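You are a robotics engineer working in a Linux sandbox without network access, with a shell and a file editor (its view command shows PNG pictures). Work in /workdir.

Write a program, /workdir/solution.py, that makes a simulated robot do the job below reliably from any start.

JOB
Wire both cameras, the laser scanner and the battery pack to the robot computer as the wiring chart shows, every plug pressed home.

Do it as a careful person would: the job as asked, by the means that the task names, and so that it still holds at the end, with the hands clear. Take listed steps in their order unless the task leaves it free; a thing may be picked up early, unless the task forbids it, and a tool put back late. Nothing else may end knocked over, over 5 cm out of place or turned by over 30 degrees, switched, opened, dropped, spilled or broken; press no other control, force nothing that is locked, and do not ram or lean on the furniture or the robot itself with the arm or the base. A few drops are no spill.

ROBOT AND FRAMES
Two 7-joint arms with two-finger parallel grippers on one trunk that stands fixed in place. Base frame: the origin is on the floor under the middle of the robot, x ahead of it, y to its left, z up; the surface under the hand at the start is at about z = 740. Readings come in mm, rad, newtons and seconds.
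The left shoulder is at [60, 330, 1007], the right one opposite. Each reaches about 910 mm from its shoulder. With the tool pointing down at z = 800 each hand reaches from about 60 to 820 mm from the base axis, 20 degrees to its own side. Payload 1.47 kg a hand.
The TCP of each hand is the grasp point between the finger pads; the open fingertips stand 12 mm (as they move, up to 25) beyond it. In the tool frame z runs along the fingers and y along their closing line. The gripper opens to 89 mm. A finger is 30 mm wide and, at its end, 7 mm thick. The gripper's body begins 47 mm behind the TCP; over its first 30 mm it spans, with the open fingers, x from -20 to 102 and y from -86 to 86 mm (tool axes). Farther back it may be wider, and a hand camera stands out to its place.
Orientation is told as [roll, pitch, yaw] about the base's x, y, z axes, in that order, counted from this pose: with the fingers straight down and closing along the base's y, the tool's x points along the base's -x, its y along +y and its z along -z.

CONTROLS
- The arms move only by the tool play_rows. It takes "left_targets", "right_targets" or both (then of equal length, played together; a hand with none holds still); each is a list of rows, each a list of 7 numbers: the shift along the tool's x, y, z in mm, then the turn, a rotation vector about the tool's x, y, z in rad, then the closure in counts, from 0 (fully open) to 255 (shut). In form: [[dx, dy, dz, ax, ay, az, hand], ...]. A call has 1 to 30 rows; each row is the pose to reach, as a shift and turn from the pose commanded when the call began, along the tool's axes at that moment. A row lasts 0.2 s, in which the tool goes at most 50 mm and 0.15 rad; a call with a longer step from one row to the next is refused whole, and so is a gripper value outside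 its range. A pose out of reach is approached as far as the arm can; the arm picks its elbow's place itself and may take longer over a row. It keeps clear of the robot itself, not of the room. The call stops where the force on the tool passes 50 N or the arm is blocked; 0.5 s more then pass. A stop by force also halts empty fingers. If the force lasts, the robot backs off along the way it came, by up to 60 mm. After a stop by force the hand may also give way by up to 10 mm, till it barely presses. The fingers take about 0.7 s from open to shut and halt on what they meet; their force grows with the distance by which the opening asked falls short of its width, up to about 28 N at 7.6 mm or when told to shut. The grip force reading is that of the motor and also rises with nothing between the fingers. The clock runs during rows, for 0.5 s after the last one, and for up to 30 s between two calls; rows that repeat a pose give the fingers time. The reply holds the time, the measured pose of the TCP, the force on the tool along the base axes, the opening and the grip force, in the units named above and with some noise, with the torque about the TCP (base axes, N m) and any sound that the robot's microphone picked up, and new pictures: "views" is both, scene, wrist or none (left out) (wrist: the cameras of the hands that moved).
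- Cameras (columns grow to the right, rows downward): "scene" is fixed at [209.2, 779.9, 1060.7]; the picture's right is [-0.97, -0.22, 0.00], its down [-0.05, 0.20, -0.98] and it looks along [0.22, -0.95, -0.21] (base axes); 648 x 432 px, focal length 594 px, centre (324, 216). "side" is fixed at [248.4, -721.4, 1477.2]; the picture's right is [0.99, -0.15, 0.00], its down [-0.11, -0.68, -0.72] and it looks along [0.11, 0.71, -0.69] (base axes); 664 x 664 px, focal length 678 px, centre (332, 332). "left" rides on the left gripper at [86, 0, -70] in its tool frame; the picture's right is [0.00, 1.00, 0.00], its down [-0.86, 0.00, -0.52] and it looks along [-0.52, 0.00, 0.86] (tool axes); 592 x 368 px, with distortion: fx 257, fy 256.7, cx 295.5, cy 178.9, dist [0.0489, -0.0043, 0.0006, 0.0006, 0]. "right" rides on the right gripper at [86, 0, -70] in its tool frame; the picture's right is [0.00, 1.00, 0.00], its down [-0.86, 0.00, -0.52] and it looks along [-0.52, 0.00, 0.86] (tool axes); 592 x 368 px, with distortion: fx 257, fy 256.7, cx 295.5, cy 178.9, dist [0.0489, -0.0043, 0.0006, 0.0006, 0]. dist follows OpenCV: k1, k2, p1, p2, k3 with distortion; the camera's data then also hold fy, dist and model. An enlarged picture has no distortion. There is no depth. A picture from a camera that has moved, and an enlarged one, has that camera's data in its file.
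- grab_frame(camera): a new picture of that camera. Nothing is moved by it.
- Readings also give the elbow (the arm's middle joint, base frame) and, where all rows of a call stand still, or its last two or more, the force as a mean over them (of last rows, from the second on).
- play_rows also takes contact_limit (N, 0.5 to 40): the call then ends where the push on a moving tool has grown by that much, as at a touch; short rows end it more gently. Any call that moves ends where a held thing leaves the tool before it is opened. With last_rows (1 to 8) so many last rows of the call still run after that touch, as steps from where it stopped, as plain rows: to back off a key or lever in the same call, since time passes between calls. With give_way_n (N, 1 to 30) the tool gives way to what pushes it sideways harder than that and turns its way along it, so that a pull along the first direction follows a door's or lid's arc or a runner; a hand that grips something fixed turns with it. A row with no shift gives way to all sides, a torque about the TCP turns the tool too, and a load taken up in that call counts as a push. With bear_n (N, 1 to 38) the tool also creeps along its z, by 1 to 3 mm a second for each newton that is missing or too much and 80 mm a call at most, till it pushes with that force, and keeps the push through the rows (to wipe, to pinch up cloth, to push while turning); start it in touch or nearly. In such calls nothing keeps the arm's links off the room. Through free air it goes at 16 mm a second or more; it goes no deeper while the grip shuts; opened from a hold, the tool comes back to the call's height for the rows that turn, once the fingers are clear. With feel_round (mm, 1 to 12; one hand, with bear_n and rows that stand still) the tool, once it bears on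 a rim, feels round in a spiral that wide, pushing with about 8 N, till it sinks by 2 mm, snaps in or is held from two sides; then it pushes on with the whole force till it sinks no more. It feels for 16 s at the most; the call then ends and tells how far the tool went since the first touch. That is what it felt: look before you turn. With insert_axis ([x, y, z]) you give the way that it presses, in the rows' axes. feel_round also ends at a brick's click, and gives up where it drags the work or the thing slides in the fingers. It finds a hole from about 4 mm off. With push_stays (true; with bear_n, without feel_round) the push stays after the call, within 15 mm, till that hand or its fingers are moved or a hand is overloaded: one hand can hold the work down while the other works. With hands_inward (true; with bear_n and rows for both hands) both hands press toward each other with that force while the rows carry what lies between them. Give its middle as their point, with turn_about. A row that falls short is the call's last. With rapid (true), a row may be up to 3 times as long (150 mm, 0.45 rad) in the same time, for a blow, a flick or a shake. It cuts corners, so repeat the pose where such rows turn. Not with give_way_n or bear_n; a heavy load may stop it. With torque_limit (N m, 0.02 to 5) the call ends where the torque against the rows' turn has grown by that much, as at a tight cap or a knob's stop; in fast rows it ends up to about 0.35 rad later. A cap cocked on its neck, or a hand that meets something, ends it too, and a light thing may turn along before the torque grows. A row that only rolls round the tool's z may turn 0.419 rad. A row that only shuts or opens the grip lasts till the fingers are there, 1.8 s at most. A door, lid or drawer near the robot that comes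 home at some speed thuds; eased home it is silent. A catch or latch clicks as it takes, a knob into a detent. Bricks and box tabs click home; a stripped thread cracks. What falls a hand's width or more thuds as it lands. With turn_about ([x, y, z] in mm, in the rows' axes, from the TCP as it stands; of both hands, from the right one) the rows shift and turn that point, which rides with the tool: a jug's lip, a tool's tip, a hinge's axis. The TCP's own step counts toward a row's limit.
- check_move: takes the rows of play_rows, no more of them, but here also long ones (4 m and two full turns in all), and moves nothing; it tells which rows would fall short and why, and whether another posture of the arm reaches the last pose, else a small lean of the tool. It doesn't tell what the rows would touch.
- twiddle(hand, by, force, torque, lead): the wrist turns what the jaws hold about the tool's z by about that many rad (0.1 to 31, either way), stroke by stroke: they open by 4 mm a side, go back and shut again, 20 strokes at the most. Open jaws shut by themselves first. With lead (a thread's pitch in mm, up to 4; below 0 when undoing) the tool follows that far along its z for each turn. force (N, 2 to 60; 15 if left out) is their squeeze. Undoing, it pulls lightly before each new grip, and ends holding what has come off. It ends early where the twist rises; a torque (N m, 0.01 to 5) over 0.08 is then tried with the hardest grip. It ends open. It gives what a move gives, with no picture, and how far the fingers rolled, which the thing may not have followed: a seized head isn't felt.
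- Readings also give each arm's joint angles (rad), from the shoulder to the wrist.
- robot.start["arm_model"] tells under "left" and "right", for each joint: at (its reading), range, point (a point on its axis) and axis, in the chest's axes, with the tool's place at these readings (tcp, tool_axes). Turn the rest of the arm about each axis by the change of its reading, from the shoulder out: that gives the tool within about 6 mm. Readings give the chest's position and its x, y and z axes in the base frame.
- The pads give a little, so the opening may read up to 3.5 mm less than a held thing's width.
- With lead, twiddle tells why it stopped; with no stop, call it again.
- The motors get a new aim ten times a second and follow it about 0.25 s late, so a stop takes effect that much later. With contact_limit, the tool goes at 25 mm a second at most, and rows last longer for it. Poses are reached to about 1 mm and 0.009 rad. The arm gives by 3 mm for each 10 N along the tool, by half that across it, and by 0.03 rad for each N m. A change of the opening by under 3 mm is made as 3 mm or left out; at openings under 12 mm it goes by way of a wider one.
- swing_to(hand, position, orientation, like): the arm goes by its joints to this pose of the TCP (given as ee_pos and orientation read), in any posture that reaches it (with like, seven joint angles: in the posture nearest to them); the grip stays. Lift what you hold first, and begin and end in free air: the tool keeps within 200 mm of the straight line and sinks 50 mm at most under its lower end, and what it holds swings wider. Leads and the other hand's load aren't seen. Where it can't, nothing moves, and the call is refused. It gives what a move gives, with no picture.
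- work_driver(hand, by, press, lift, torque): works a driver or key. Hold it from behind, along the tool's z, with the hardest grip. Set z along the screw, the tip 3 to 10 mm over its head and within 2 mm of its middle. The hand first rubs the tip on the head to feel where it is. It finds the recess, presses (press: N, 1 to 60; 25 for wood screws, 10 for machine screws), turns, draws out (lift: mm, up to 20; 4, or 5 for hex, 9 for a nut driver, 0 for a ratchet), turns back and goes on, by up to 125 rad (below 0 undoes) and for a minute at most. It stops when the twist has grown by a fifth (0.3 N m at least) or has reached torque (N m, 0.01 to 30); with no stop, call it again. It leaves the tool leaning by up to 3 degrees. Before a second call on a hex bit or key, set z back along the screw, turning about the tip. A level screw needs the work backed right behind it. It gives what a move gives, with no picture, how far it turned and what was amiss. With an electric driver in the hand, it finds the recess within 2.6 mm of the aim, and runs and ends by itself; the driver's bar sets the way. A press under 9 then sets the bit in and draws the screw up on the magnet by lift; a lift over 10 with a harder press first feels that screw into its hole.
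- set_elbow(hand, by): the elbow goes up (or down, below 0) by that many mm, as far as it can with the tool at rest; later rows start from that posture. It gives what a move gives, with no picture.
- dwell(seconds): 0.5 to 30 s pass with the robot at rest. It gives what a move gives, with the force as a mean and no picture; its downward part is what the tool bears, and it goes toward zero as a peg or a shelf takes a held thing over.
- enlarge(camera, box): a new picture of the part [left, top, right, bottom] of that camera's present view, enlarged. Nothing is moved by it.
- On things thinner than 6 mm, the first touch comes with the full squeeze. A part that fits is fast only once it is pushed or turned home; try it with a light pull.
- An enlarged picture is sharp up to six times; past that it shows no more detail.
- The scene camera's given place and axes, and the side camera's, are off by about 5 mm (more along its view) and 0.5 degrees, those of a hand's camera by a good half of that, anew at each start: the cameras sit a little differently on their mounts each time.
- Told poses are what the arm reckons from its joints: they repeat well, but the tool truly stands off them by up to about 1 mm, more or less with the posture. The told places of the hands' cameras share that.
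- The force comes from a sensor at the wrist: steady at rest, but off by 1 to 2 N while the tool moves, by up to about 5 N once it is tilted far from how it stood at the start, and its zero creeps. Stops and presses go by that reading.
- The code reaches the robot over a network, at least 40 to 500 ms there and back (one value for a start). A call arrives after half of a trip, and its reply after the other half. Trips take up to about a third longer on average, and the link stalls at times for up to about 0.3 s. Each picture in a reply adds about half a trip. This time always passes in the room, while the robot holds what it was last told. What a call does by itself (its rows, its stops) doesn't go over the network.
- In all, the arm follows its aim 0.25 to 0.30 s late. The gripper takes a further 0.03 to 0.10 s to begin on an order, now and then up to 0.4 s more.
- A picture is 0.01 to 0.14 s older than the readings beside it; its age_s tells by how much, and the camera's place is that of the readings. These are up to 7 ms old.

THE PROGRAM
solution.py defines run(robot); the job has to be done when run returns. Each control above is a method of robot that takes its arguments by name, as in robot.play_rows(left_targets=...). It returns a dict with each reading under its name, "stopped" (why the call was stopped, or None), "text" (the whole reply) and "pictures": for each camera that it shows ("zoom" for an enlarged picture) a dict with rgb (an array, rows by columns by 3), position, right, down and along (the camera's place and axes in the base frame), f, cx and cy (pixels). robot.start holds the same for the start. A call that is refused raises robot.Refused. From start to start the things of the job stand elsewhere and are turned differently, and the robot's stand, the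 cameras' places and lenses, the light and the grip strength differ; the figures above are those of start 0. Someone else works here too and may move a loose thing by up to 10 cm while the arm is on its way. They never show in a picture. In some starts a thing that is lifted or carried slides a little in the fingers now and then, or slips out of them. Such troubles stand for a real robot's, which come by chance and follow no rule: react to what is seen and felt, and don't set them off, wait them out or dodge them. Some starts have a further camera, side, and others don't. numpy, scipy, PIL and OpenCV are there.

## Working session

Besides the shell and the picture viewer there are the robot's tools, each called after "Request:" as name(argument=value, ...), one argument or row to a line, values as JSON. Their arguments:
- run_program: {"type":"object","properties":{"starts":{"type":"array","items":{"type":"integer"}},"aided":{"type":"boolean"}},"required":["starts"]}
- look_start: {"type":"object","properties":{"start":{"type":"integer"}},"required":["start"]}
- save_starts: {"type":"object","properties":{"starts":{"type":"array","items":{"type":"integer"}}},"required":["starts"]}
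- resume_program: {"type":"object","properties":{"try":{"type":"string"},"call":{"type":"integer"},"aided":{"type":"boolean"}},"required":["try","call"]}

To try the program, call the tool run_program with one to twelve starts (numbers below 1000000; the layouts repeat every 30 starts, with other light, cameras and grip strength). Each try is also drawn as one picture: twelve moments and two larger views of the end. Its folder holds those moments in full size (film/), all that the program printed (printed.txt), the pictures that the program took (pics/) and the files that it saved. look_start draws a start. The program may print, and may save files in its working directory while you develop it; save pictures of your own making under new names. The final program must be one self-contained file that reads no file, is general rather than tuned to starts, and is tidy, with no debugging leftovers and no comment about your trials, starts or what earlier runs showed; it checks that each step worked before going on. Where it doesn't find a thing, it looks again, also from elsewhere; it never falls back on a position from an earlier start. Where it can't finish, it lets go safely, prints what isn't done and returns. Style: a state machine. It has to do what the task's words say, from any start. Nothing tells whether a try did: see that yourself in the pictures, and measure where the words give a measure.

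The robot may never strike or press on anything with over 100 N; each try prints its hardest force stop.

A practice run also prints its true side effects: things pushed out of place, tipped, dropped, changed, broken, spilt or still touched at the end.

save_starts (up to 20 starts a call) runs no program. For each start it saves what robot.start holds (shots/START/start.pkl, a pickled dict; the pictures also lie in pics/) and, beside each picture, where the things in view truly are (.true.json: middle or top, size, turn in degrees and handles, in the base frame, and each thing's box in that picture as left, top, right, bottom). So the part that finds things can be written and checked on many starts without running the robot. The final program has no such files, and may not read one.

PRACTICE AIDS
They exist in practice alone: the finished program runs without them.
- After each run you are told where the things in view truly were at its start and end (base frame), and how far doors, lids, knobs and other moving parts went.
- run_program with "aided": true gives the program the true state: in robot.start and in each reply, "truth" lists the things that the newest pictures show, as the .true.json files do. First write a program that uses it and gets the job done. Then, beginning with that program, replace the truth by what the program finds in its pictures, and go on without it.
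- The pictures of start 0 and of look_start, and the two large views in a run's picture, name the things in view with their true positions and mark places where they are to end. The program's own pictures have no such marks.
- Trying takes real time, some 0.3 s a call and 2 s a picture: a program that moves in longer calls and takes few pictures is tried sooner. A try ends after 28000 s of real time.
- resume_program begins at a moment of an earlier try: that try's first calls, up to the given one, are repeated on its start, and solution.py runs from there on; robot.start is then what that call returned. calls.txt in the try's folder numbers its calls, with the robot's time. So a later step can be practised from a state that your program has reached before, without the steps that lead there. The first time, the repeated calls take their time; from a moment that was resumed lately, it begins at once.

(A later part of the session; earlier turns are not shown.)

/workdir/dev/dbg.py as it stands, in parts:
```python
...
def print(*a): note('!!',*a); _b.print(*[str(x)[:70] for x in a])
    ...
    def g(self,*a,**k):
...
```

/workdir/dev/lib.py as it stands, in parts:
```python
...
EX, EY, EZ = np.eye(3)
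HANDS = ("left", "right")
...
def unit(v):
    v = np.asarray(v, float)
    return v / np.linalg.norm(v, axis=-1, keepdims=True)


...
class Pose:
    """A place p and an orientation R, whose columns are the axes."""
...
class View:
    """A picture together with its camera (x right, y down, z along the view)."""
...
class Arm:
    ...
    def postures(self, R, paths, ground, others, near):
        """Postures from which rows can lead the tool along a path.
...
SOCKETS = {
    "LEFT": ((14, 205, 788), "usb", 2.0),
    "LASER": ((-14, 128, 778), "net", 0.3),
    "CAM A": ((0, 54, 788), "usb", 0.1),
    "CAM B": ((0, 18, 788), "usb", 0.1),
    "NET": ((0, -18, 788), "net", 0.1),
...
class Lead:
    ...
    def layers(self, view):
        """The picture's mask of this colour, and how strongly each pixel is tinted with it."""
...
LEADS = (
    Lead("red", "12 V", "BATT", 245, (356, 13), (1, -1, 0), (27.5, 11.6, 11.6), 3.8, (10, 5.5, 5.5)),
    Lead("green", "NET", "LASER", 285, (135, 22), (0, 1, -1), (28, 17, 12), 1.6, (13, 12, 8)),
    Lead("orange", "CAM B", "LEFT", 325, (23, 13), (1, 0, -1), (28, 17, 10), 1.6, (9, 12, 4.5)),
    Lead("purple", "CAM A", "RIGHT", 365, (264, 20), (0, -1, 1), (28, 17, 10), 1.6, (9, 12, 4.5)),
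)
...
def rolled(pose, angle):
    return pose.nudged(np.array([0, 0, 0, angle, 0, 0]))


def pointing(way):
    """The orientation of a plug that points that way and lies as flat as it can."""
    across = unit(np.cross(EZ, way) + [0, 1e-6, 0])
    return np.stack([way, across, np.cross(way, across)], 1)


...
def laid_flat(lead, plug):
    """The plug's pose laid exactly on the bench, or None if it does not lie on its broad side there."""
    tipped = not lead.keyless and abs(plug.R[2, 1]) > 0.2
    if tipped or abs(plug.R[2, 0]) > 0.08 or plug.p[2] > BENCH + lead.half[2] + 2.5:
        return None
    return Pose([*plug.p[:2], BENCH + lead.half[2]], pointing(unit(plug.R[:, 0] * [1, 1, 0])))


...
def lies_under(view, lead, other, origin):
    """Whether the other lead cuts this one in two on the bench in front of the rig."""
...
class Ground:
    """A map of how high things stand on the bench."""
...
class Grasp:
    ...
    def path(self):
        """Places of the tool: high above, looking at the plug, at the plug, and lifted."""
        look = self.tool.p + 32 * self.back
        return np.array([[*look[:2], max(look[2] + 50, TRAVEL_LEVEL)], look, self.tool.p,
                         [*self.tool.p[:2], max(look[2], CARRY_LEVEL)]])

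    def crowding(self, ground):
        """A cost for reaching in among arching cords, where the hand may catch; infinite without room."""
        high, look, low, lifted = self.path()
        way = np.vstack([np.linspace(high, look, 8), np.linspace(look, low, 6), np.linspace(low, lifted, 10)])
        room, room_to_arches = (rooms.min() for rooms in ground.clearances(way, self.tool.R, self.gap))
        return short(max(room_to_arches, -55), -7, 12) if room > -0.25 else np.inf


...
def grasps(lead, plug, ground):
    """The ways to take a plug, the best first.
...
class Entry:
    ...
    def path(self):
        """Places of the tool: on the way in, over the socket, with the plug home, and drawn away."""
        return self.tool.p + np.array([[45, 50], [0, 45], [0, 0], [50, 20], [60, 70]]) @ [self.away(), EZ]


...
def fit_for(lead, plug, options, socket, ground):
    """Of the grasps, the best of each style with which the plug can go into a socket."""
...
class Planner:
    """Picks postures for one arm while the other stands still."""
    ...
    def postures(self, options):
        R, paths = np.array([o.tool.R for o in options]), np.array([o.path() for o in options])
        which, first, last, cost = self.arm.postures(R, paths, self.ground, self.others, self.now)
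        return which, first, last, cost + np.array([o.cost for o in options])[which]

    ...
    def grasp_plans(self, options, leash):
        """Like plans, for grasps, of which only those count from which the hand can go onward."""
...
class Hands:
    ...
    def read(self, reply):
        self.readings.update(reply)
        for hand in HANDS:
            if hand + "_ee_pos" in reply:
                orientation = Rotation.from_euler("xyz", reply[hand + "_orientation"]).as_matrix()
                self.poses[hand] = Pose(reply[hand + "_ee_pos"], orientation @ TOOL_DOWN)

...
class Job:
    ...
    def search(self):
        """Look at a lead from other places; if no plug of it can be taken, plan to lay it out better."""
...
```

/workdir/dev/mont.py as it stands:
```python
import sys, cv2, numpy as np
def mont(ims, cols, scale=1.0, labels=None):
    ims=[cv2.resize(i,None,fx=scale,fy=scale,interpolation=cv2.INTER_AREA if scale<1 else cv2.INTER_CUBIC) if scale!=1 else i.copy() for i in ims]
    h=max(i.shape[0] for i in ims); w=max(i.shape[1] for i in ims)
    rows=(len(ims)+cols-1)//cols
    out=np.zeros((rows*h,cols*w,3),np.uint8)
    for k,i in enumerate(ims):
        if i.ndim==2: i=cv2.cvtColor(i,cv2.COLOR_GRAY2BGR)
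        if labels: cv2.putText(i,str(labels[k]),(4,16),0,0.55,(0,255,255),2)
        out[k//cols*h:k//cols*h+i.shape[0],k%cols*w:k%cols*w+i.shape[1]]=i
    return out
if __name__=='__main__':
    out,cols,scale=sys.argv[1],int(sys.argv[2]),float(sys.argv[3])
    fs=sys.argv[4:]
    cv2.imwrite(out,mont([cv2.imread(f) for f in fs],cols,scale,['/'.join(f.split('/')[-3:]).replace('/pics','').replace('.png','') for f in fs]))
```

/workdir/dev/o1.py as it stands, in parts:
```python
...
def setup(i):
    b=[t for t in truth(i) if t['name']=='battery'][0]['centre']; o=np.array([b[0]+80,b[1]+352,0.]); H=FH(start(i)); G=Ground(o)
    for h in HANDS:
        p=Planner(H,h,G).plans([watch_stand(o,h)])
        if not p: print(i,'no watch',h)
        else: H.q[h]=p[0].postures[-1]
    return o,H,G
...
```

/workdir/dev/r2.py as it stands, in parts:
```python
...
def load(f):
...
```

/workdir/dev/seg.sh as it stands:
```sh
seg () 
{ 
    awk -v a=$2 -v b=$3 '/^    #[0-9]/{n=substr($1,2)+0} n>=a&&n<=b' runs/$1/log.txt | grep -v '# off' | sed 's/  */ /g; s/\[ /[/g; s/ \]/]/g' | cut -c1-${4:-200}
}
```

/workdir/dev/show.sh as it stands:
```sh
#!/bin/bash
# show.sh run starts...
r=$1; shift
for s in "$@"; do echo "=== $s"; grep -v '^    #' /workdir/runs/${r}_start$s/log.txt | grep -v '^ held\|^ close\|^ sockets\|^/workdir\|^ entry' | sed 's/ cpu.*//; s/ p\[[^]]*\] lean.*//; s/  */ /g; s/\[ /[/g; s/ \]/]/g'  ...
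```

View /workdir/runs/017_start65/film.png

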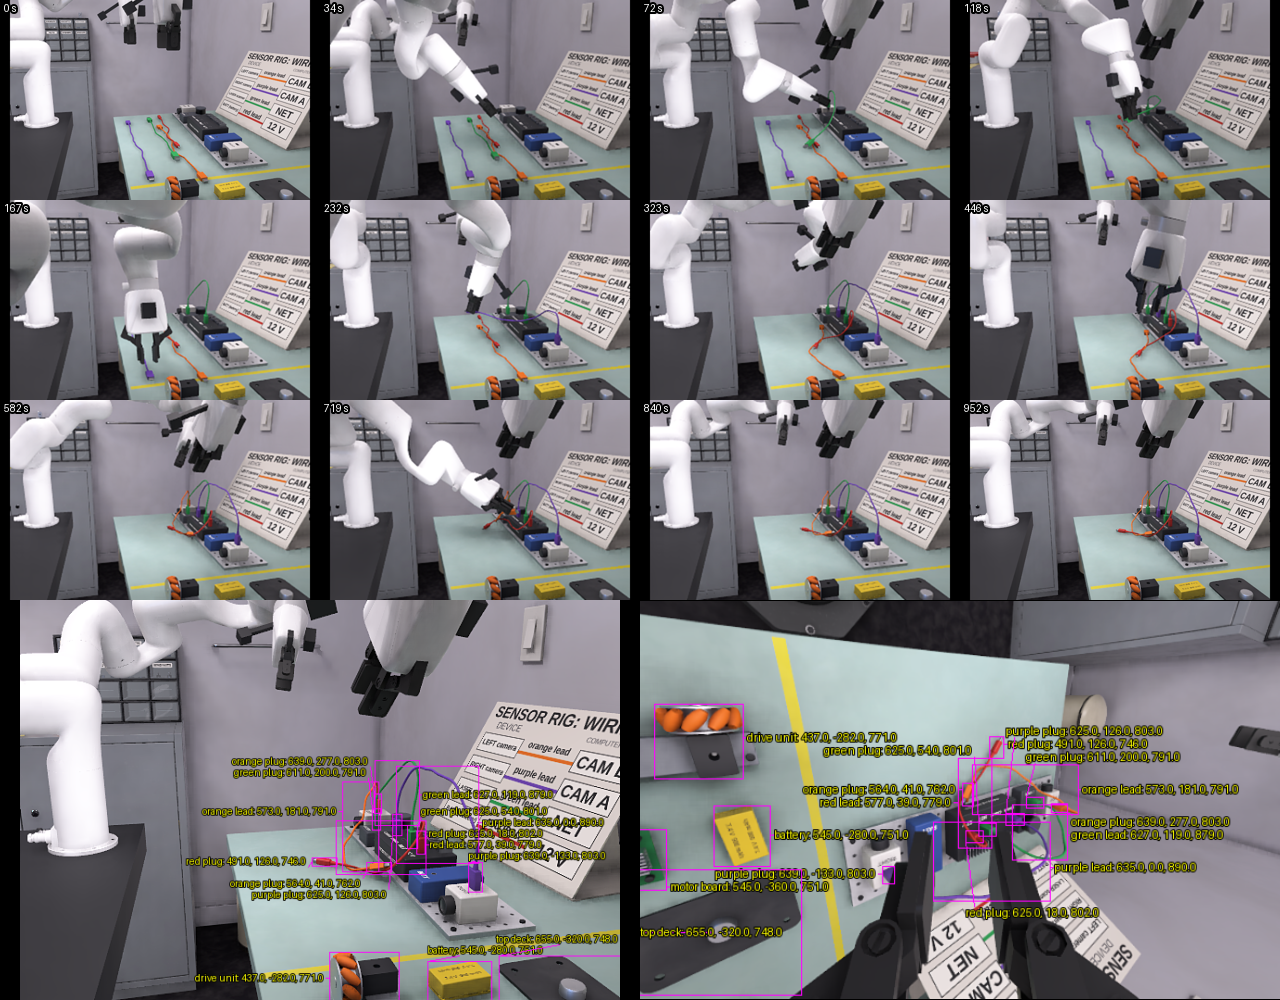

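```bash
cd /workdir && dev/show.sh 017 66 | head -150; . dev/seg.sh; seg 017_start65 296 306 200
```

```text
=== 66
 plug purple p[-225.4 125.4 744.8] d[-2 100 1] roll-0 [0.32, 0.57] d001
 plug purple p[-215.3 -284.8 746.] d[2 -100 0] roll1 [0.53, 0.24] d003
#35 TASK purple RIGHT right y-285 plan10.3 grasp0.1 (-1, 72)
 REFUSED right [-0.99, 0.36, 1.88, 2.63, -1.32, 1.25, 1.11] [-0.37, -0.12, 1.18, 2.69, -1.63, 0.82, 1.92]
 press 1 SNAP at [0.5 -0.5 2.4] 1.6@4 2.4@6 4.0@9 4.3@11 9.1@4 end [-0.4 0.1] [-4.5 -1.8]
 plug purple p[-196.9 46.4 746.5] d[-70 71 -6] roll-0 [0.55, 0.62] d008
#74 TASK purple CAM A right y46 plan9.2 grasp6.5 (-1, 80)
!! take: the fingers have too little of the purple plug
#87 DONE lay_down
 plug purple p[-203.7 38.1 748.9] d[-81 58 0] roll90 [0.73, 0.71] d012
#96 TASK purple CAM A left y38 plan8.2 grasp1.5 (1, 45)
 press 1 SNAP at [-0.4 0.1 2.5] 1.2@4 2.2@7 3.5@9 4.5@12 8.7@9 end [-0.6 0.1] [0.5 3.]
 standing purple [1.9 -3.8 1.8] [0.65, 0.75] d017
 standing purple [2.1 -4.4 1.6] [0.81, 0.82] d019
INSPECT home []
 standing purple [1.4 -4.2 2.1] [0.86, 0.89] d021
#150 TASK purple CAM A STANDING left y50 plan6.2 grasp4.0 (1, 35)
 press 1 SNAP at [-0.1 -0.1 2.9] 1.3@2 2.0@5 3.2@8 3.5@10 4.2@13 4.7@16 8.9@11 end [0.1 0.2] [-2.5 3.5]
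 standing purple [-0.7 0.1 -0.4] [0.91, 0.86] d025
INSPECT home []
 standing purple [-0.7 0.1 -0.5] [0.91, 0.85] d027
#184 TASK purple CAM A STANDING left y54 plan7.8 grasp1.1 (-1, 62)
 press 0 push_home at [-0.5 -0.3 -9.] end [-0.5 -0.3] [4.8 -1.9]
 PUSH_HOME True
 press 0 release at [-1.9 -0.5 -8.8] 8.9@9 9.1@16 9.5@18 9.6@23 9.6@27 9.7@33 9.6@37 end [-3.8 -0.1] [0.4 -0.8]
#218 TASK purple NONE
 plug purple p[25.9 -165.4 787.8] d[-27 -96 11] roll-1 [0.78, 0.7] d031
#231 TASK purple RIGHT right y-165 plan17.1 grasp6.1 (-1, 72)
#231 DONE search
 press 1 SNAP at [-0.1 0.3 2.8] 1.7@3 3.0@6 3.3@8 4.6@11 4.9@14 9.4@9 end [-0.2 0.1] [-2.8 -1.5]
 plug orange p[-184.7 -205.8 745.5] d[0 -100 1] roll1 [0.47, 0.23] d036
 plug orange p[-186.1 165.4 744.5] d[-1 100 1] roll-1 [0.25, 0.51] d038
#274 TASK orange CAM B right y-206 plan6.0 grasp0.1 (-1, 72)
 press 1 SNAP at [-0.1 0.1 2.] 1.5@3 2.1@6 3.2@6 3.7@11 4.4@13 8.9@10 end [0.3 0.1] [-1.7 -1.6]
 plug orange p[-216.1 139.4 745.1] d[-62 78 0] roll-0 [0.33, 0.52] d043
#315 TASK orange LEFT left y139 plan12.2 grasp2.9 (1, 45)
 press 1 SNAP at [1.1 0.5 2.5] 2.0@4 2.9@9 4.0@10 5.1@14 8.9@8 end [0.2 0.] [-3.2 0.1]
 plug red p[-50. 235.4 750.9] d[-35 85 -39] roll-6 [0.32, 0.62] d048
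 plug red p[-124.3 0.9 750.1] d[-77 -56 -31] roll14 [0.66, 0.62] d050
#351 TASK red BATT right y1 plan3.4 grasp0.1 (-1, 72)
 press 1 SNAP at [-0. 0.2 2.3] 1.6@6 2.6@6 3.5@10 3.8@11 4.8@15 8.5@12 end [0.7 -0.3] [-1. -1.7]
 plug red p[-45.8 94.5 760.5] d[-19 57 -80] roll12 [0.72, 0.63] d055
#388 TASK red NONE
#399 TASK red NONE
#399 TASK red None left y63 plan23.4 grasp17.7 ()
#399 DONE search
#408 DONE fetch
!! lay_down: the left arm's swing was cut short (stopped (left hand): the held thing left the tool; the commanded pose is now the measured one)
 standing red None [0.65, 0.0] d057
 standing orange [-0.4 0.2 -0.4] [0.65, 0.73] d059
 standing purple [0.4 0.2 -0.6] [0.8, 0.56] d061
 standing purple [0. 0.5 -0.9] [0.56, 0.58] d063
 standing red [0. 0.9 0.2] [0.84, 0.51] d065
INSPECT home ['BATT', 'CAM A', 'CAM B', 'RIGHT']
 noplug orange [533. 239. 773.2] ['d067', 'd068']
#443 TASK orange NONE
 noplug orange [533. 243. 769.2] ['d069', 'd070']
#456 TASK orange NONE
#456 TASK orange None right y130 plan37.8 grasp10.0 ()
#456 DONE search
#466 DONE fetch
 REFUSED right [0.87, 0.79, -0.01, 1.35, -1.26, 0.09, 0.64] [0.75, 0.88, 0.02, 1.17, -1.95, -0.48, 0.77]
 REFUSED right [0.2, 0.98, 0.87, 1.58, -1.26, 0.02, -0.45] [0.64, 0.97, 0.04, 1.01, -2.6, -1.06, 0.88]
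#471 DONE lay_down
#480 TASK red NONE
#491 TASK red NONE
#491 TASK red NONE
!! search: the red lead cannot be taken anywhere
 plug orange p[-119.1 88.7 743.] d[22 97 1] roll0 [0.92, 0.94] d071
#496 TASK orange NONE
 plug orange p[-119.7 88.1 743.9] d[21 98 -5] roll5 [0.66, 0.69] d073
#509 TASK orange NONE
#509 TASK orange None right y46 plan9.6 grasp4.0 ()
#509 DONE search
#517 DONE fetch
#521 DONE lay_down
 plug orange p[-167.7 48.7 744.1] d[-67 74 0] roll3 [0.88, 0.93] d075
#530 TASK orange LEFT right y49 plan14.6 grasp0.1 (-1, 72)
 press 1 SNAP at [-0. 0.2 2.8] 1.1@2 2.0@4 2.4@7 2.7@9 3.6@8 4.7@13 4.8@13 9.0@11 end [-0.4 0.] [-2.2 -3.5]
 plug green p[-124.6 -226.4 744.7] d[-10 -99 0] roll0 [0.91, 0.83] d080
 plug green p[-151.1 100.5 745.] d[-37 93 0] roll0 [0.84, 0.88] d082
#583 TASK green NET left y-226 plan5.8 grasp1.6 (-1, 62)
 press 1 SNAP at [0.2 0.1 3.2] 2.4@1 3.9@4 5.1@6 7.6@7 7.9@8 8.9@12 9.4@15 13.5@12 end [-0.2 -0.2] [-2.7 1.5]
 plug green p[-151. 112.9 745.2] d[-100 4 0] roll1 [0.87, 0.84] d087
#623 TASK green NONE
 plug green p[-151.4 113.1 744.7] d[-100 4 0] roll-0 [0.82, 0.86] d089
#636 TASK green LASER right y113 plan22.5 grasp12.3 (-1, 80)
#636 DONE search
 press 1 SNAP at [0.1 0.3 2.6] 2.4@2 4.0@3 5.2@5 7.8@5 8.0@8 8.8@10 9.1@12 9.9@14 14.0@11 end [-0.1 -0.1] [-2.6 -2.2]
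#677 TASK red NONE
#688 TASK red NONE
#688 TASK red NONE
!! search: the red lead cannot be taken anywhere
 noplug red [509.2 155. 785.1] ['d094', 'd095']
#693 TASK red NONE
#704 TASK red NONE
#704 TASK red NONE
!! search: the red lead cannot be taken anywhere
 noplug red [509.2 155. 785.1] ['d096', 'd097']
#709 TASK red NONE
#720 TASK red NONE
#720 TASK red NONE
!! search: the red lead cannot be taken anywhere
#723 TASK red NONE
#734 TASK red NONE
#734 TASK red NONE
!! search: the red lead cannot be taken anywhere
 standing red [0.5 1. -0.4] [0.8, 0.82] d098
 standing green [0.2 0.5 -0.6] [0.78, 0.85] d100
 standing green [0.1 0.1 -0.2] [0.84, 0.76] d102
 standing orange [-0.3 0.7 -0.3] [0.66, 0.78] d104
 standing orange [0.8 0.2 -0.3] [0.53, 0.55] d106
 standing purple [0.9 0.5 -0.3] [0.47, 0.64] d108
 standing purple [0.5 0.6 -1.] [0.85, 0.45] d110
INSPECT home ['BATT', 'CAM A', 'CAM B', 'LASER', 'LEFT', 'NET', 'RIGHT']
!! Not done: no plug is home in 12 V
real 1309
 #296 swing r t399 p[466.3 -214.4 1062.2] q[1.5 0.4 -1.8 1.9 0.9 1.8 2.7] F[0.5 0.5 0.3] M[-7. 4. 8.] gap23.6 
#296 TASK red NONE cpu0.3
#296 TASK red None left y-142 plan9.0 grasp6.2 () p[0. 0. 23.3] lean-53.6 yaw-0.1 roll0.0 cpu1.0
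#296 DONE search
 #297 play_ l t402 p[466.4 358.9 1062.7] q[0.5 0.1 -0.9 1.8 0.6 1.8 2.6] F[-0.5 -0.7 -0.1] M[9. -1. 5.] gap23.6 
 #298 swing l t405 p[495. -69.1 910.2] q[1. 0.5 -0.3 1.6 0.1 1.1 2.7] F[-0.2 -1. -0.2] M[12. -3. 0.] gap23.6 
 #299 play_ l t407 p[495.5 -69.4 783.2] q[1. 0.6 -0.2 1.7 0.2 0.8 2.6] F[-0.5 -1. -0.1] M[13. -7. 1.] gap23.6 
 #300 play_ l t408 p[495.7 -69.5 776.2] q[1. 0.7 -0.2 1.7 0.2 0.8 2.6] F[-0.5 -1.1 0.6] M[12. -7. 0.] gap23.6 stopped in row 5 (left hand): the force on the tool changed by as much as was asked; the c
 #301 play_ l t410 p[495.6 -69.5 776.2] q[1. 0.7 -0.2 1.7 0.2 0.8 2.6] F[-0.5 -1. 0.] M[12. -7. 0.] gap0.0 
!! fetch: the fingers did not shut on the red lead
 #302 play_ l t412 p[495.8 -69.6 776.2] q[1. 0.7 -0.2 1.7 0.2 0.8 2.6] F[-0.8 -0.5 1.9] M[13. -10. 0.] gap24.0 
 #303 play_ l t414 p[495.2 -69.4 939.7] q[1. 0.4 -0.3 1.5 0.1 1.2 2.7] F[-0.5 -1. -0.1] M[13. -8. 1.] gap24.0 
 #304 swing l t416 p[466.1 358.7 1061.9] q[0.4 0.1 -0.8 1.8 0.6 1.8 2.6] F[-0.6 -1. -0.2] M[11. -1. 5.] gap24.0 
 plug orange p[-54.2 20.6 744.1] d[23 97 1] roll-0 [0.84, 0.87] true-est[0. 0.7 1.6] d044
 plug orange p[-140.4 -314.3 744.3] d[35 -94 0] roll0 [0.73, 0.53] true-est[0.3 0.7 1.3] d046
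#311 TASK orange NONE cpu1.1
 plug red p[-128.4 -137.1 745.4] d[-55 -84 0] roll2 [0.75, 0.66] true-est[0.1 0.9 1.3] d048
#313 TASK red NONE cpu0.3
```

View /workdir/runs/017_start66/film.png

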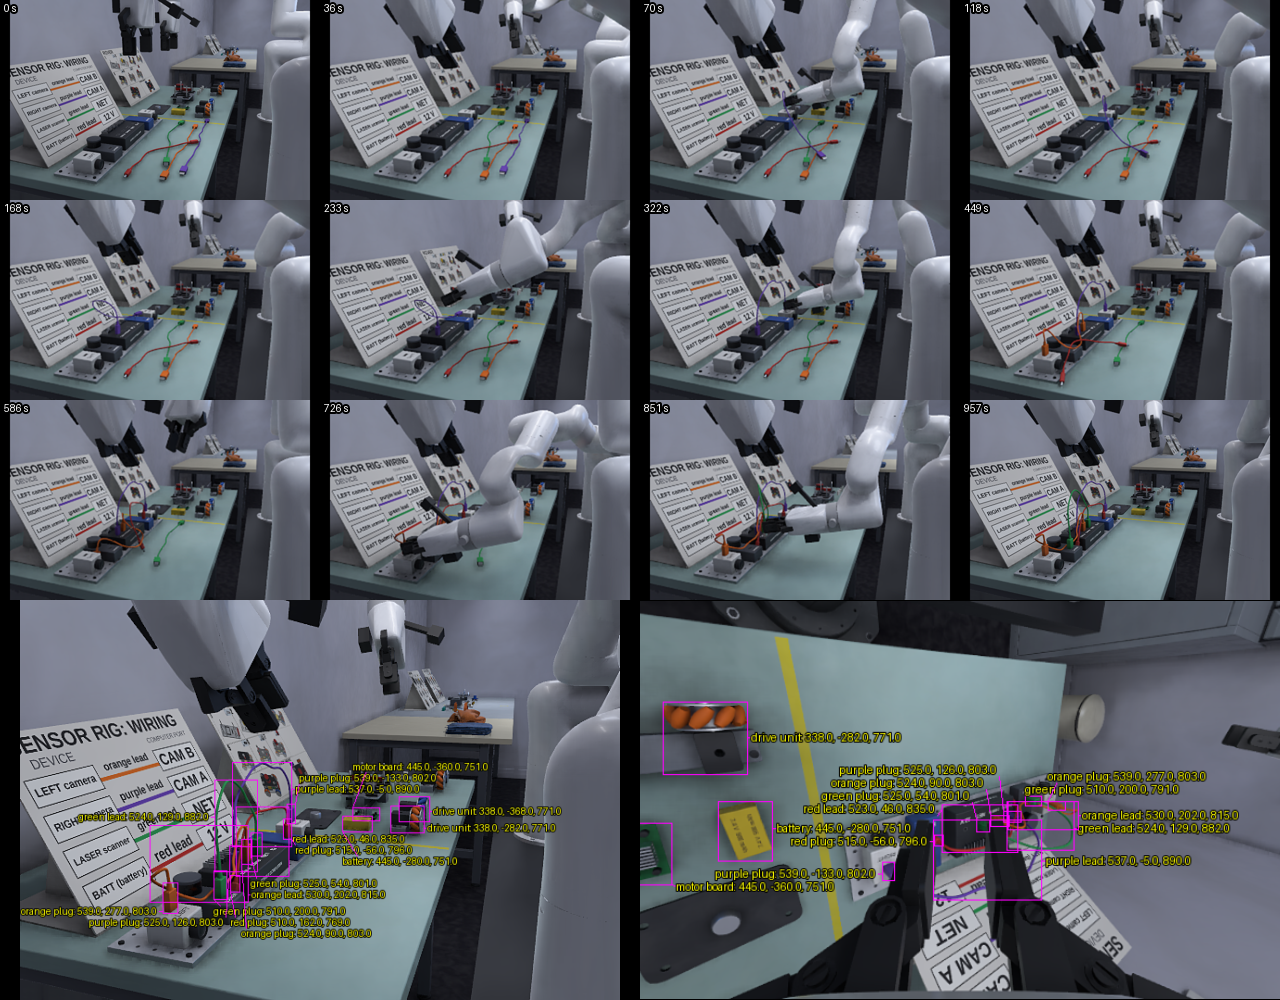

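```bash
cd /workdir && cat > dev/o8.py <<'E'
from o1 import *
def case(st,home,lname,s,p,d,roll=0):
    L=[x for x in LEADS if x.name==lname][0]
    o,H,_=setup(st%30); P=rolled(Pose(o+p,pointing(unit(np.array(d,float)))),np.radians(roll)); G=Ground(o,home); P=laid_flat(L,P) or P
    a=o+SOCKETS[[x for x in L.sockets if x!=s][0]][0]; leash=(a+38*EZ,0.8*L.length+30)
    gs=grasps(L,P,G); W=fit_for(L,P,gs,o+SOCKETS[s][0],G)
    print(st,lname,s,p,d,'origin',o[:2],'grasps',len(gs),'fit',[(g.style,round(g.cost,1),round(float(g.crowding(G)))) for g in W])
    for h in HANDS:
        pl=Planner(H,h,G); r=pl.grasp_plans(W,leash); print('   ',h,[(round(p.cost,1),p.option.style) for p in r[:3]],'postures',len(pl.postures(W)[0]) if W else None)
if __name__=='__main__':
    case(51,{'12 V'},'red','BATT',[-145.3,-109,746],[-10,-100,0])
    case(51,{'12 V'},'red','BATT',[-169,-52,748],[-95,-30,0])
    case(65,{'12 V','LASER','NET','RIGHT','CAM A'},'red','BATT',[-122,-82,746],[-46,-89,0])
    case(65,{'12 V','LASER','NET','RIGHT','CAM A'},'red','BATT',[-150,-122,746],[-82,-57,0])
    case(65,{'12 V','LASER','NET','RIGHT','CAM A','LEFT'},'red','BATT',[-114,66,746],[-60,80,0])
    case(66,{'CAM A','CAM B','RIGHT','LEFT','NET','BATT'},'green','LASER',[-151,113,746],[-100,4,0])
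E
cd dev; python o8.py; cd ..; grep -B3 "did not shut" runs/017_start51/log.txt | grep -v "# off\|^--\|!!" | sed 's/  */ /g; s/q\[[^]]*\]//' | cut -c1-130 | head -20;  grep -B4 "did not shut" runs/017_start{51,65}/log.txt | grep  "stopped" | sed 's/  */ /g; s/q\[[^]]*\]//' | cut -c1-130 | head -20
```

```text
1 [475. 120.   0.]
4 [625.  70.   0.]
6 [525.  70.   0.]
15 [525. -80.   0.]
51 red BATT [-145.3, -109, 746] [-10, -100, 0] origin [475.  72.] grasps 7 fit [((-1, 80), np.float64(0.7), 0), ((-1, 72), np.float64(0.9), 0), ((1, 35), np.float64(3.2), 0), ((1, 45), np.float64(5.1), 0), ((1, 55), np.float64(8.7), 0), ((-1, 62), np.float64(9.3), 0)]
    left [(np.float64(8.3), (1, 35)), (np.float64(12.0), (-1, 80)), (np.float64(12.1), (-1, 80))] postures 190
    right [(np.float64(6.5), (-1, 72)), (np.float64(6.6), (-1, 72))] postures 171
51 red BATT [-169, -52, 748] [-95, -30, 0] origin [475.  72.] grasps 5 fit [((-1, 80), np.float64(0.7), 0), ((-1, 72), np.float64(0.9), 0), ((1, 55), np.float64(8.7), 0)]
    left [(np.float64(6.6), (-1, 72)), (np.float64(6.8), (-1, 80)), (np.float64(7.6), (-1, 80))] postures 99
    right [(np.float64(5.5), (-1, 72)), (np.float64(6.1), (-1, 72))] postures 92
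65 red BATT [-122, -82, 746] [-46, -89, 0] origin [625.  72.] grasps 5 fit [((-1, 80), np.float64(0.7), 0), ((-1, 72), np.float64(0.9), 0), ((1, 55), np.float64(8.9), 0), ((-1, 62), np.float64(9.3), 0)]
    left [(np.float64(8.1), (-1, 80)), (np.float64(8.7), (-1, 80)), (np.float64(9.2), (-1, 80))] postures 100
    right [(np.float64(6.4), (-1, 80)), (np.float64(21.4), (-1, 72))] postures 107
65 red BATT [-150, -122, 746] [-82, -57, 0] origin [625.  72.] grasps 4 fit [((-1, 80), np.float64(0.7), 0), ((-1, 72), np.float64(0.9), 0), ((1, 55), np.float64(11.0), 2)]
    left [(np.float64(7.0), (-1, 80)), (np.float64(7.5), (-1, 80)), (np.float64(9.6), (-1, 80))] postures 78
    right [(np.float64(5.8), (-1, 72)), (np.float64(5.9), (-1, 72))] postures 91
65 red BATT [-114, 66, 746] [-60, 80, 0] origin [625.  72.] grasps 3 fit [((-1, 80), np.float64(0.7), 0)]
    left [(np.float64(21.5), (-1, 80)), (np.float64(21.6), (-1, 80)), (np.float64(21.8), (-1, 80))] postures 31
    right [(np.float64(6.6), (-1, 80)), (np.float64(7.7), (-1, 80))] postures 22
66 green LASER [-151, 113, 746] [-100, 4, 0] origin [525.  72.] grasps 10 fit [((-1, 80), np.float64(13.2), 12)]
    left [] postures 36
    right [(np.float64(23.9), (-1, 80)), (np.float64(28.5), (-1, 80)), (np.float64(31.4), (-1, 80))] postures 28
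 #470 play_ l t701 p[403.5 186.7 775.3]  F[0.2 0.2 0.3] M[-14. 3. 1.] gap0.0 
 #499 play_ l t746 p[389.9 182.2 781.8]  F[-0.1 0.4 -0.8] M[-7. -6. -1.] gap0.0 
 #530 play_ l t794 p[403. 166.6 776.4]  F[ 0.2 1. -0.8] M[-14. 4. 0.] gap0.0 
 #559 play_ l t837 p[381.9 201. 773.2]  F[-0.3 1.3 0.2] M[-18. -3. -1.] gap0.0 
 #591 play_ l t885 p[358.5 175.5 776.6]  F[ 0.1 1.2 -1. ] M[-20. 2. 0.] gap0.0 
runs/017_start51/log.txt- #469 play_ l t699 p[403.4 186.9 775. ]  F[-0.2 0.9 0.2] M[-12. 3. 0.] gap24.7 stopped in row 5 (left han
runs/017_start51/log.txt- #590 play_ l t883 p[358.4 175.5 776.6]  F[-0.3 1.3 0.1] M[-22. 3. -1.] gap23.9 stopped in row 3 (left ha
runs/017_start65/log.txt- #300 play_ l t408 p[495.7 -69.5 776.2]  F[-0.5 -1.1 0.6] M[12. -7. 0.] gap23.6 stopped in row 5 (left ha
runs/017_start65/log.txt- #474 play_ l t638 p[525.9 155.8 776.4]  F[-0.8 -0.4 0.7] M[ 9. -10. 1.] gap24.0 stopped in row 4 (left h
runs/017_start65/log.txt- #500 play_ l t674 p[515.5 145.7 776.3]  F[-0.7 -0.5 0.5] M[ 8. -7. 1.] gap24.0 stopped in row 5 (left ha
```

```bash
cd /workdir && ls runs/017_start66/pics | head -12; grep -n enlarge runs/017_start66/calls.txt | awk -F: '$1>255 && $1<285' | cut -c1-150; grep -n enlarge runs/017_start66/calls.txt | sed -n 5,12p | cut -c1-150
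```

```text
000_left.json
000_left.png
000_right.json
000_right.png
000_scene.json
000_scene.png
000_side.json
000_side.png
007_zoom.json
007_zoom.png
009_zoom.json
009_zoom.png
268:268 338.7 s enlarge
270:270 340.0 s enlarge
271:271 340.3 s enlarge
272:272 340.5 s enlarge
273:273 340.8 s enlarge
274:274 341.0 s enlarge
281:281 353.6 s enlarge
24:24 30.8 s enlarge
25:25 31.0 s enlarge
29:29 36.3 s enlarge
31:31 37.6 s enlarge
32:32 38.0 s enlarge
33:33 38.2 s enlarge
34:34 38.4 s enlarge
35:35 38.6 s enlarge
```

```bash
cd /workdir && ls runs/017_start66/pics | grep -c png; ls runs/017_start66/pics | grep '^2[67].*png'; cat > dev/y1.py <<'E'
import sys,json,pickle,glob
from PIL import Image
exec(open('/workdir/dev/lib.py').read())
np.set_printoptions(precision=1,suppress=True,linewidth=200)
def pic(path):
    j=json.load(open(path[:-4]+'.json')); j['rgb']=np.array(Image.open(path).convert('RGB')); return j
E
python - <<'E'
import json; print(json.load(open('/workdir/runs/017_start66/pics/007_zoom.json')))
E
python dev/mont.py /tmp/m.png 2 1.3 runs/017_start66/pics/03[01]_zoom.png runs/017_start66/pics/26[89]_zoom.png runs/017_start66/pics/270_zoom.png
```

```text
202
260_zoom.png
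261_zoom.png
262_zoom.png
263_zoom.png
275_zoom.png
{'position': [296.0, 409.1, 1129.3], 'right': [0.0015, 0.7827, -0.6223], 'down': [0.9402, 0.2109, 0.2675], 'along': [0.3407, -0.5854, -0.7356], 'f': 845.9, 'cx': 325.2, 'cy': 66.9, 'age_s': 0.127}[ WARN:0@0.017] global loadsave.cpp:275 findDecoder imread_('runs/017_start66/pics/26[89]_zoom.png'): can't open/read file: check file path/integrity
[ WARN:0@0.017] global loadsave.cpp:275 findDecoder imread_('runs/017_start66/pics/270_zoom.png'): can't open/read file: check file path/integrity
Traceback (most recent call last):
  File "/workdir/dev/mont.py", line 15, in <module>
    cv2.imwrite(out,mont([cv2.imread(f) for f in fs],cols,scale,['/'.join(f.split('/')[-3:]).replace('/pics','').replace('.png','') for f in fs]))
                    ~~~~^^^^^^^^^^^^^^^^^^^^^^^^^^^^^^^^^^^^^^^^^^^^^^^^^^^^^^^^^^^^^^^^^^^^^^^^^^^^^^^^^^^^^^^^^^^^^^^^^^^^^^^^^^^^^^^^^^^^^^^^^
  File "/workdir/dev/mont.py", line 3, in mont
    ims=[cv2.resize(i,None,fx=scale,fy=scale,interpolation=cv2.INTER_AREA if scale<1 else cv2.INTER_CUBIC) if scale!=1 else i.copy() for i in ims]
         ~~~~~~~~~~^^^^^^^^^^^^^^^^^^^^^^^^^^^^^^^^^^^^^^^^^^^^^^^^^^^^^^^^^^^^^^^^^^^^^^^^^^^^^^^^^^^^^^^
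cv2.error: OpenCV(4.12.0) /io/opencv/modules/imgproc/src/resize.cpp:4208: error: (-215:Assertion failed) !ssize.empty() in function 'resize'
```

View /tmp/m.png

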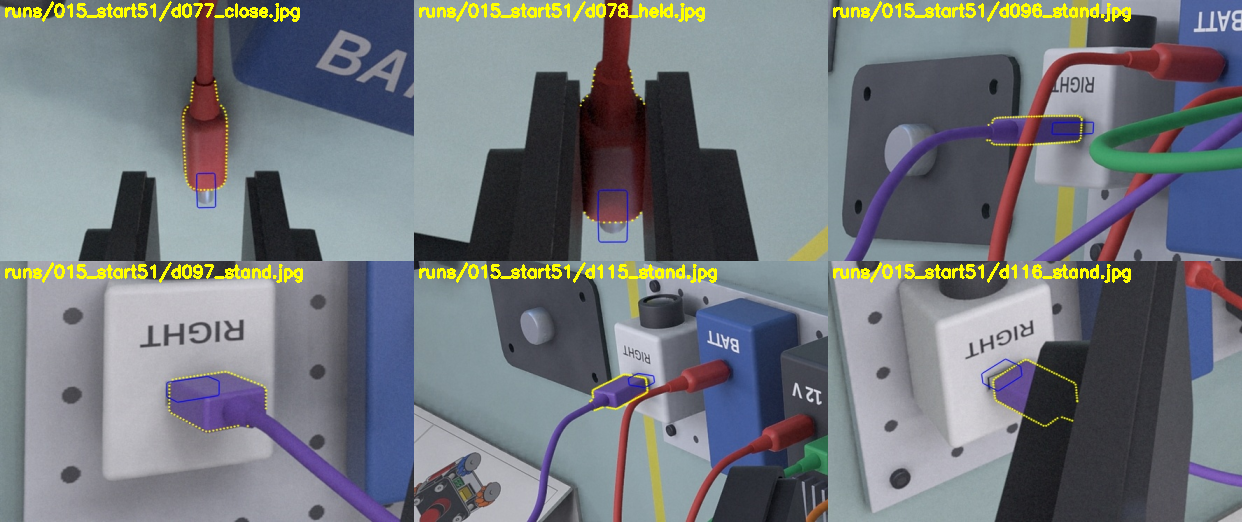

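```bash
cd /workdir && ls runs/017_start66/pics | grep png | sed -n 5,22p | tr '\n' ' '; python dev/mont.py /tmp/m.png 2 1.1 runs/017_start66/pics/26[0-3]_zoom.png; python - <<'E'
import cv2
im=cv2.imread('/tmp/m.png'); print(im.shape)
E
```

```text
007_zoom.png 009_zoom.png 017_zoom.png 018_zoom.png 029_zoom.png 030_zoom.png 035_zoom.png 037_zoom.png 038_zoom.png 039_zoom.png 040_zoom.png 041_zoom.png 050_zoom.png 057_zoom.png 065_zoom.png 067_zoom.png 086_zoom.png 088_zoom.png (820, 1302, 3)
```

View /tmp/m.png

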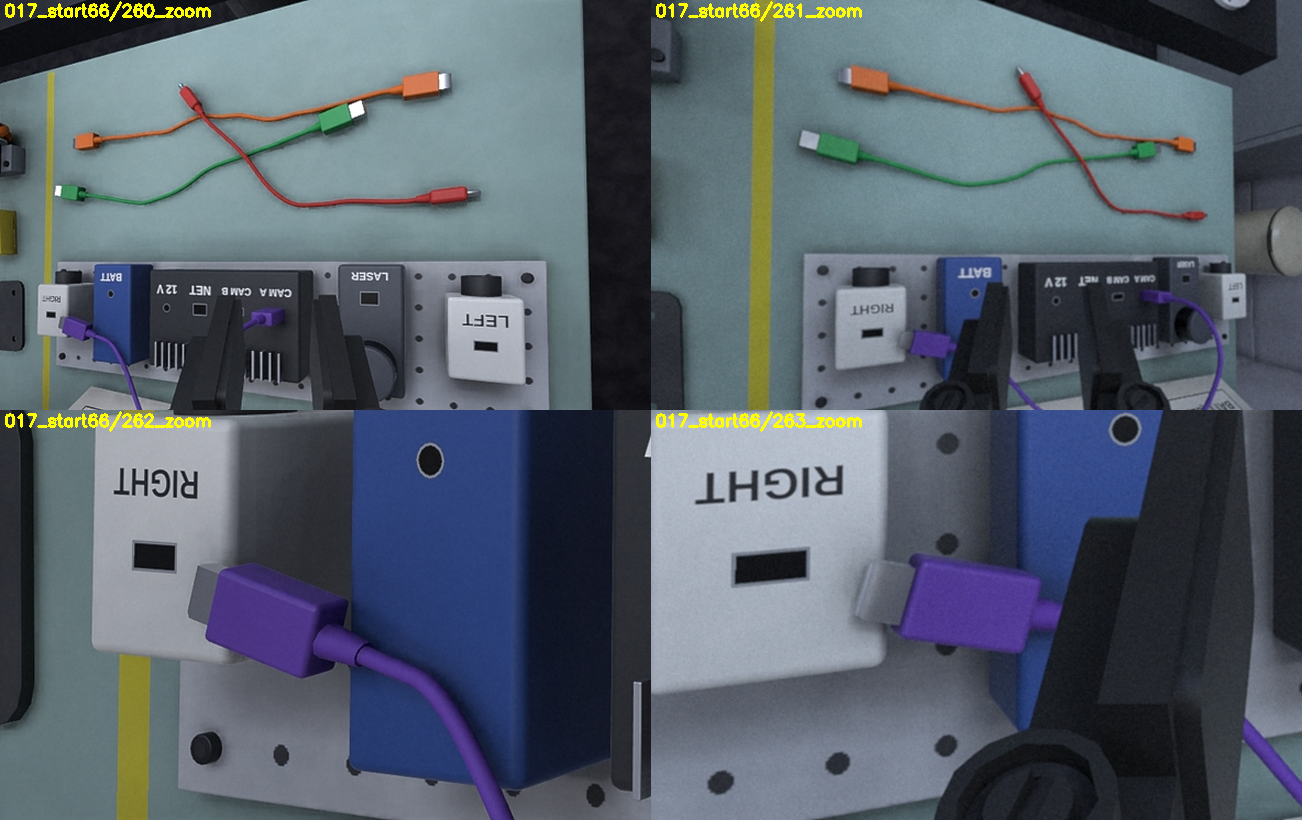

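```bash
cd /workdir && cat >> dev/y1.py <<'E'
def callpics(run):
    calls=[int(l.split()[0]) for l in open(f'/workdir/runs/{run}/calls.txt') if 'enlarge' in l]
    fs=sorted(glob.glob(f'/workdir/runs/{run}/pics/*_zoom.png'),key=lambda f:int(f.split('/')[-1].split('_')[0]))
    return dict(zip(calls,fs))
def origin(run):
    import re
    l=[l for l in open(f'/workdir/runs/{run}/log.txt') if l.startswith(' sockets')][3]
    return np.array(re.search(r'origin \[(.*?)\]',l)[1].split(),float)
E
cat > dev/y2.py <<'E'
from y1 import *
run='017_start66'; cp=callpics(run); o=origin(run); ims=[]
for c in (268,270,271):
    print(c,cp.get(c))
for c in (267,268,269,270):
    if c not in cp: continue
    v=View(pic(cp[c]))
    print(c,{(a.name,b.name) for a in LEADS for b in LEADS if a is not b and lies_under(v,a,b,o)})
    im=np.zeros_like(v.rgb)
    for L,col in zip(LEADS,((0,0,255),(0,255,0),(0,160,255),(255,0,200))): im[L.layers(v)[0]>0]=col
    ims.append(np.hstack([v.rgb[:,:,::-1],im]))
cv2.imwrite('/tmp/m.png',np.vstack(ims))
E
cd dev && python y2.py; sed -n 262,276p ../runs/017_start66/calls.txt
```

```text
268 /workdir/runs/017_start66/pics/307_zoom.png
270 /workdir/runs/017_start66/pics/310_zoom.png
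271 /workdir/runs/017_start66/pics/311_zoom.png
268 {('green', 'red'), ('red', 'green'), ('orange', 'red')}
270 {('green', 'red'), ('green', 'orange'), ('orange', 'red'), ('red', 'green'), ('red', 'orange')}
262 329.2 s play_rows
263 331.7 s play_rows
264 333.5 s swing_to
265 335.2 s swing_to
266 336.9 s swing_to
267 338.6 s swing_to
268 338.7 s enlarge
269 339.9 s dwell
270 340.0 s enlarge
271 340.3 s enlarge
272 340.5 s enlarge
273 340.8 s enlarge
274 341.0 s enlarge
275 344.6 s play_rows
276 346.1 s swing_to
```

View /tmp/m.png

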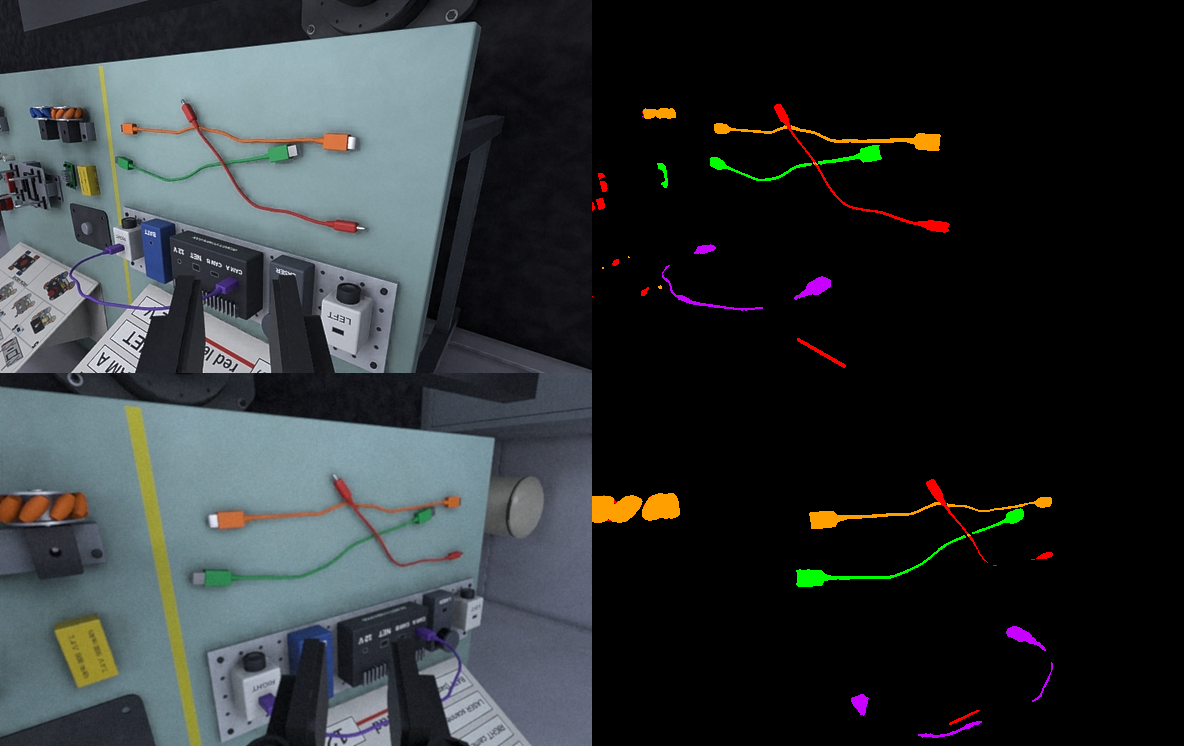

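```bash
cd /workdir && . dev/seg.sh; seg 017_start66 96 128 170 | sed 's/M\[[^]]*\]//'; grep -n "heard: .*pop" runs/01[457]_start*/log.txt | sed 's/  */ /g; s/q\[[^]]*\]//; s/M\[[^]]*\]//' | cut -c1-170
```

```text
 #97 play_ l t122 p[365.7 359.1 1063.4] q[1.2 -1.1 -1.1 2.1 -0.2 1.7 -2.8] F[0.3 0.7 2.3]  gap17.5 
 #98 swing l t124 p[355.1 272.1 1012.] q[0.7 -0.6 -0.4 2.4 -0.3 1.4 -2.7] F[-0.1 -0.3 0.]  gap17.5 
 #99 swing l t126 p[345. 185.6 960.5] q[0.3 -0. 0.4 2.1 -0.2 1.6 -2.7] F[1.9 -0.3 -1.9]  gap17.5 
 #100 swing l t128 p[334.9 100. 910.5] q[-0.2 0.6 1.1 1.8 -0.3 1.8 -2.7] F[3. -0.3 -0.5]  gap17.5 
 #101 play_ l t129 p[335. 99.9 801.] q[-0.1 0.8 1. 1.9 -0.4 1.6 -2.7] F[2.5 -0.1 -1.2]  gap17.5 
 close p[-204.2 37.8 748.8] d[-81 58 -2] roll90 cost1.5 (1, 45) p[-1.6 -0. 25.7] lean45.0 yaw-0.0 roll-90.0 [0.99] true-est[-0.2 0.3 -0.5] d014
 #103 play_ l t131 p[333.7 100.5 782.4] q[-0.1 0.8 0.9 1.9 -0.5 1.6 -2.7] F[2. 0. -0.3]  gap17.5 
 #104 play_ l t133 p[334.1 100.2 768.6] q[-0.1 0.9 0.9 1.9 -0.5 1.5 -2.7] F[2.2 0.7 -0.2]  gap17.5 
 #105 play_ l t135 p[334. 99.5 768.5] q[-0.1 0.9 0.9 1.9 -0.5 1.5 -2.7] F[1.8 -0.4 2.]  gap9.9 
 #106 play_ l t137 p[334.7 99.9 850.3] q[-0.2 0.7 1. 1.9 -0.4 1.7 -2.7] F[2.1 0.5 -1.4]  gap9.9 
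 held p[-1.9 -0. 26.2] lean45.1 yaw0.2 roll89.7 area 118 gap 9.9 [0.92] true-est[-0.4 0.6 -0.2] d015
 #108 swing l t139 p[398. 86.5 857.] q[0.1 0.7 0.7 1.6 -0.4 1.8 -2.] F[1.6 0. -1.7]  gap9.9 
 #109 swing l t140 p[461.5 74.5 862.2] q[0.4 0.7 0.4 1.4 -0.5 1.8 -1.4] F[2.1 0.1 -2.]  gap9.9 
 #110 swing l t142 p[524.8 61.5 868.9] q[0.7 0.8 0.1 1.3 -0.6 1.7 -0.7] F[1.3 0. -2.9]  gap9.9 
 #111 play_ l t144 p[524.4 106.6 863.5] q[0.6 0.7 0.1 1.5 -0.6 1.6 -0.7] F[1.6 -0.3 -2.7]  gap9.9 
 sockets 1 origin [524.9 72.2 -0.] CAM A[0.1 0.1 0.1]
 entry head0 away [-0. -1.] cost2.0
 #113 play_ l t145 p[524.3 106.2 844.1] q[0.6 0.7 0.1 1.5 -0.6 1.5 -0.6] F[1.3 0.1 -2.9]  gap9.9 
 held p[-2. 0. 26.1] lean45.1 yaw0.3 roll89.6 area 118 gap 9.9 [0.88] true-est[-0.4 -0. -0.6] d016
 #115 play_ l t146 p[524.6 106.8 838.2] q[0.6 0.7 0.1 1.5 -0.6 1.5 -0.6] F[1.4 0.2 -2.8]  gap9.9 
 #116 play_ l t148 p[524.8 106.7 830.4] q[0.6 0.7 0.1 1.5 -0.6 1.5 -0.6] F[1.1 -0.1 -2.8]  gap9.9 
 #117 play_ l t149 p[524.6 106.1 826.7] q[0.7 0.7 0.1 1.5 -0.6 1.5 -0.6] F[1.3 0.9 0.8]  gap9.9 
 #118 play_ l t151 p[524.6 106.2 825.7] q[0.7 0.7 0.1 1.5 -0.6 1.5 -0.6] F[1.3 0.2 4.6]  gap9.9 
 #119 play_ l t152 p[524.7 106.8 824.4] q[0.7 0.7 0.1 1.5 -0.6 1.5 -0.6] F[1.8 -0.5 6.4]  gap9.9 
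 #120 play_ l t153 p[524.3 106.7 823.4] q[0.7 0.7 0.1 1.5 -0.6 1.5 -0.6] F[1.8 -0.4 9.4]  gap9.9 
 #121 play_ l t154 p[524.4 106.8 819.2] q[0.7 0.7 0.1 1.5 -0.6 1.5 -0.6] F[4.1 -0.6 6.1]  gap9.9 heard: snap
 press 1 release SNAP at [-0.4 0.1 2.5] 1.2@4 2.2@7 3.5@9 4.5@12 8.7@9 end [-0.6 0.1] [0.5 3.]
 #122 play_ l t156 p[524.5 106.7 819.2] q[0.7 0.7 0.1 1.5 -0.6 1.5 -0.6] F[1.9 -0.1 -1.8]  gap9.9 
 #123 play_ l t157 p[524.4 106.8 819.1] q[0.7 0.7 0.1 1.5 -0.6 1.5 -0.6] F[2. 0.3 -2.4]  gap14.9 
 #124 play_ l t159 p[522.9 46.6 888.9] q[0.7 0.8 0.1 1.2 -0.6 1.7 -0.7] F[1.4 -0.4 -3.2]  gap14.9 
 #125 swing l t162 p[502.8 167.9 1112.2] q[0.9 0.1 -0.3 1.5 -0.5 1.7 -1.4] F[1.1 -0.2 -2.3]  gap14.9 heard: pop
 #126 swing l t164 p[429.5 323.8 1158.4] q[1. -0.5 -0.7 1.8 -0.3 1.7 -2.1] F[0.2 -0.2 0.2]  gap14.9 
 #127 swing l t166 p[365.5 358.8 1062.8] q[1.2 -1.1 -1.1 2.1 -0.2 1.7 -2.8] F[0.3 0.9 2.2]  gap14.9 
 standing purple [1.9 -3.8 1.8] [0.65, 0.75] true-est[2.1 -4.2 2.5] d017
runs/015_start51/log.txt:714: #442 swing r t637 p[418.4 -31.9 944.5]  F[-0.7 0. -1.1]  gap11.7 heard: pop
runs/017_start66/log.txt:196: #125 swing l t162 p[ 502.8 167.9 1112.2]  F[ 1.1 -0.2 -2.3]  gap14.9 heard: pop
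runs/017_start66/log.txt:238: #159 play_ l t200 p[510.6 118.4 832.3]  F[-0.1 0.1 -1.1]  gap17.2 heard: pop
runs/017_start66/log.txt:648: #409 swing l t532 p[439.2 75.6 866.7]  F[-1.6 -0.7 0. ]  gap4.3 stopped (left hand): the held thing left the tool; the commanded pose is now
```

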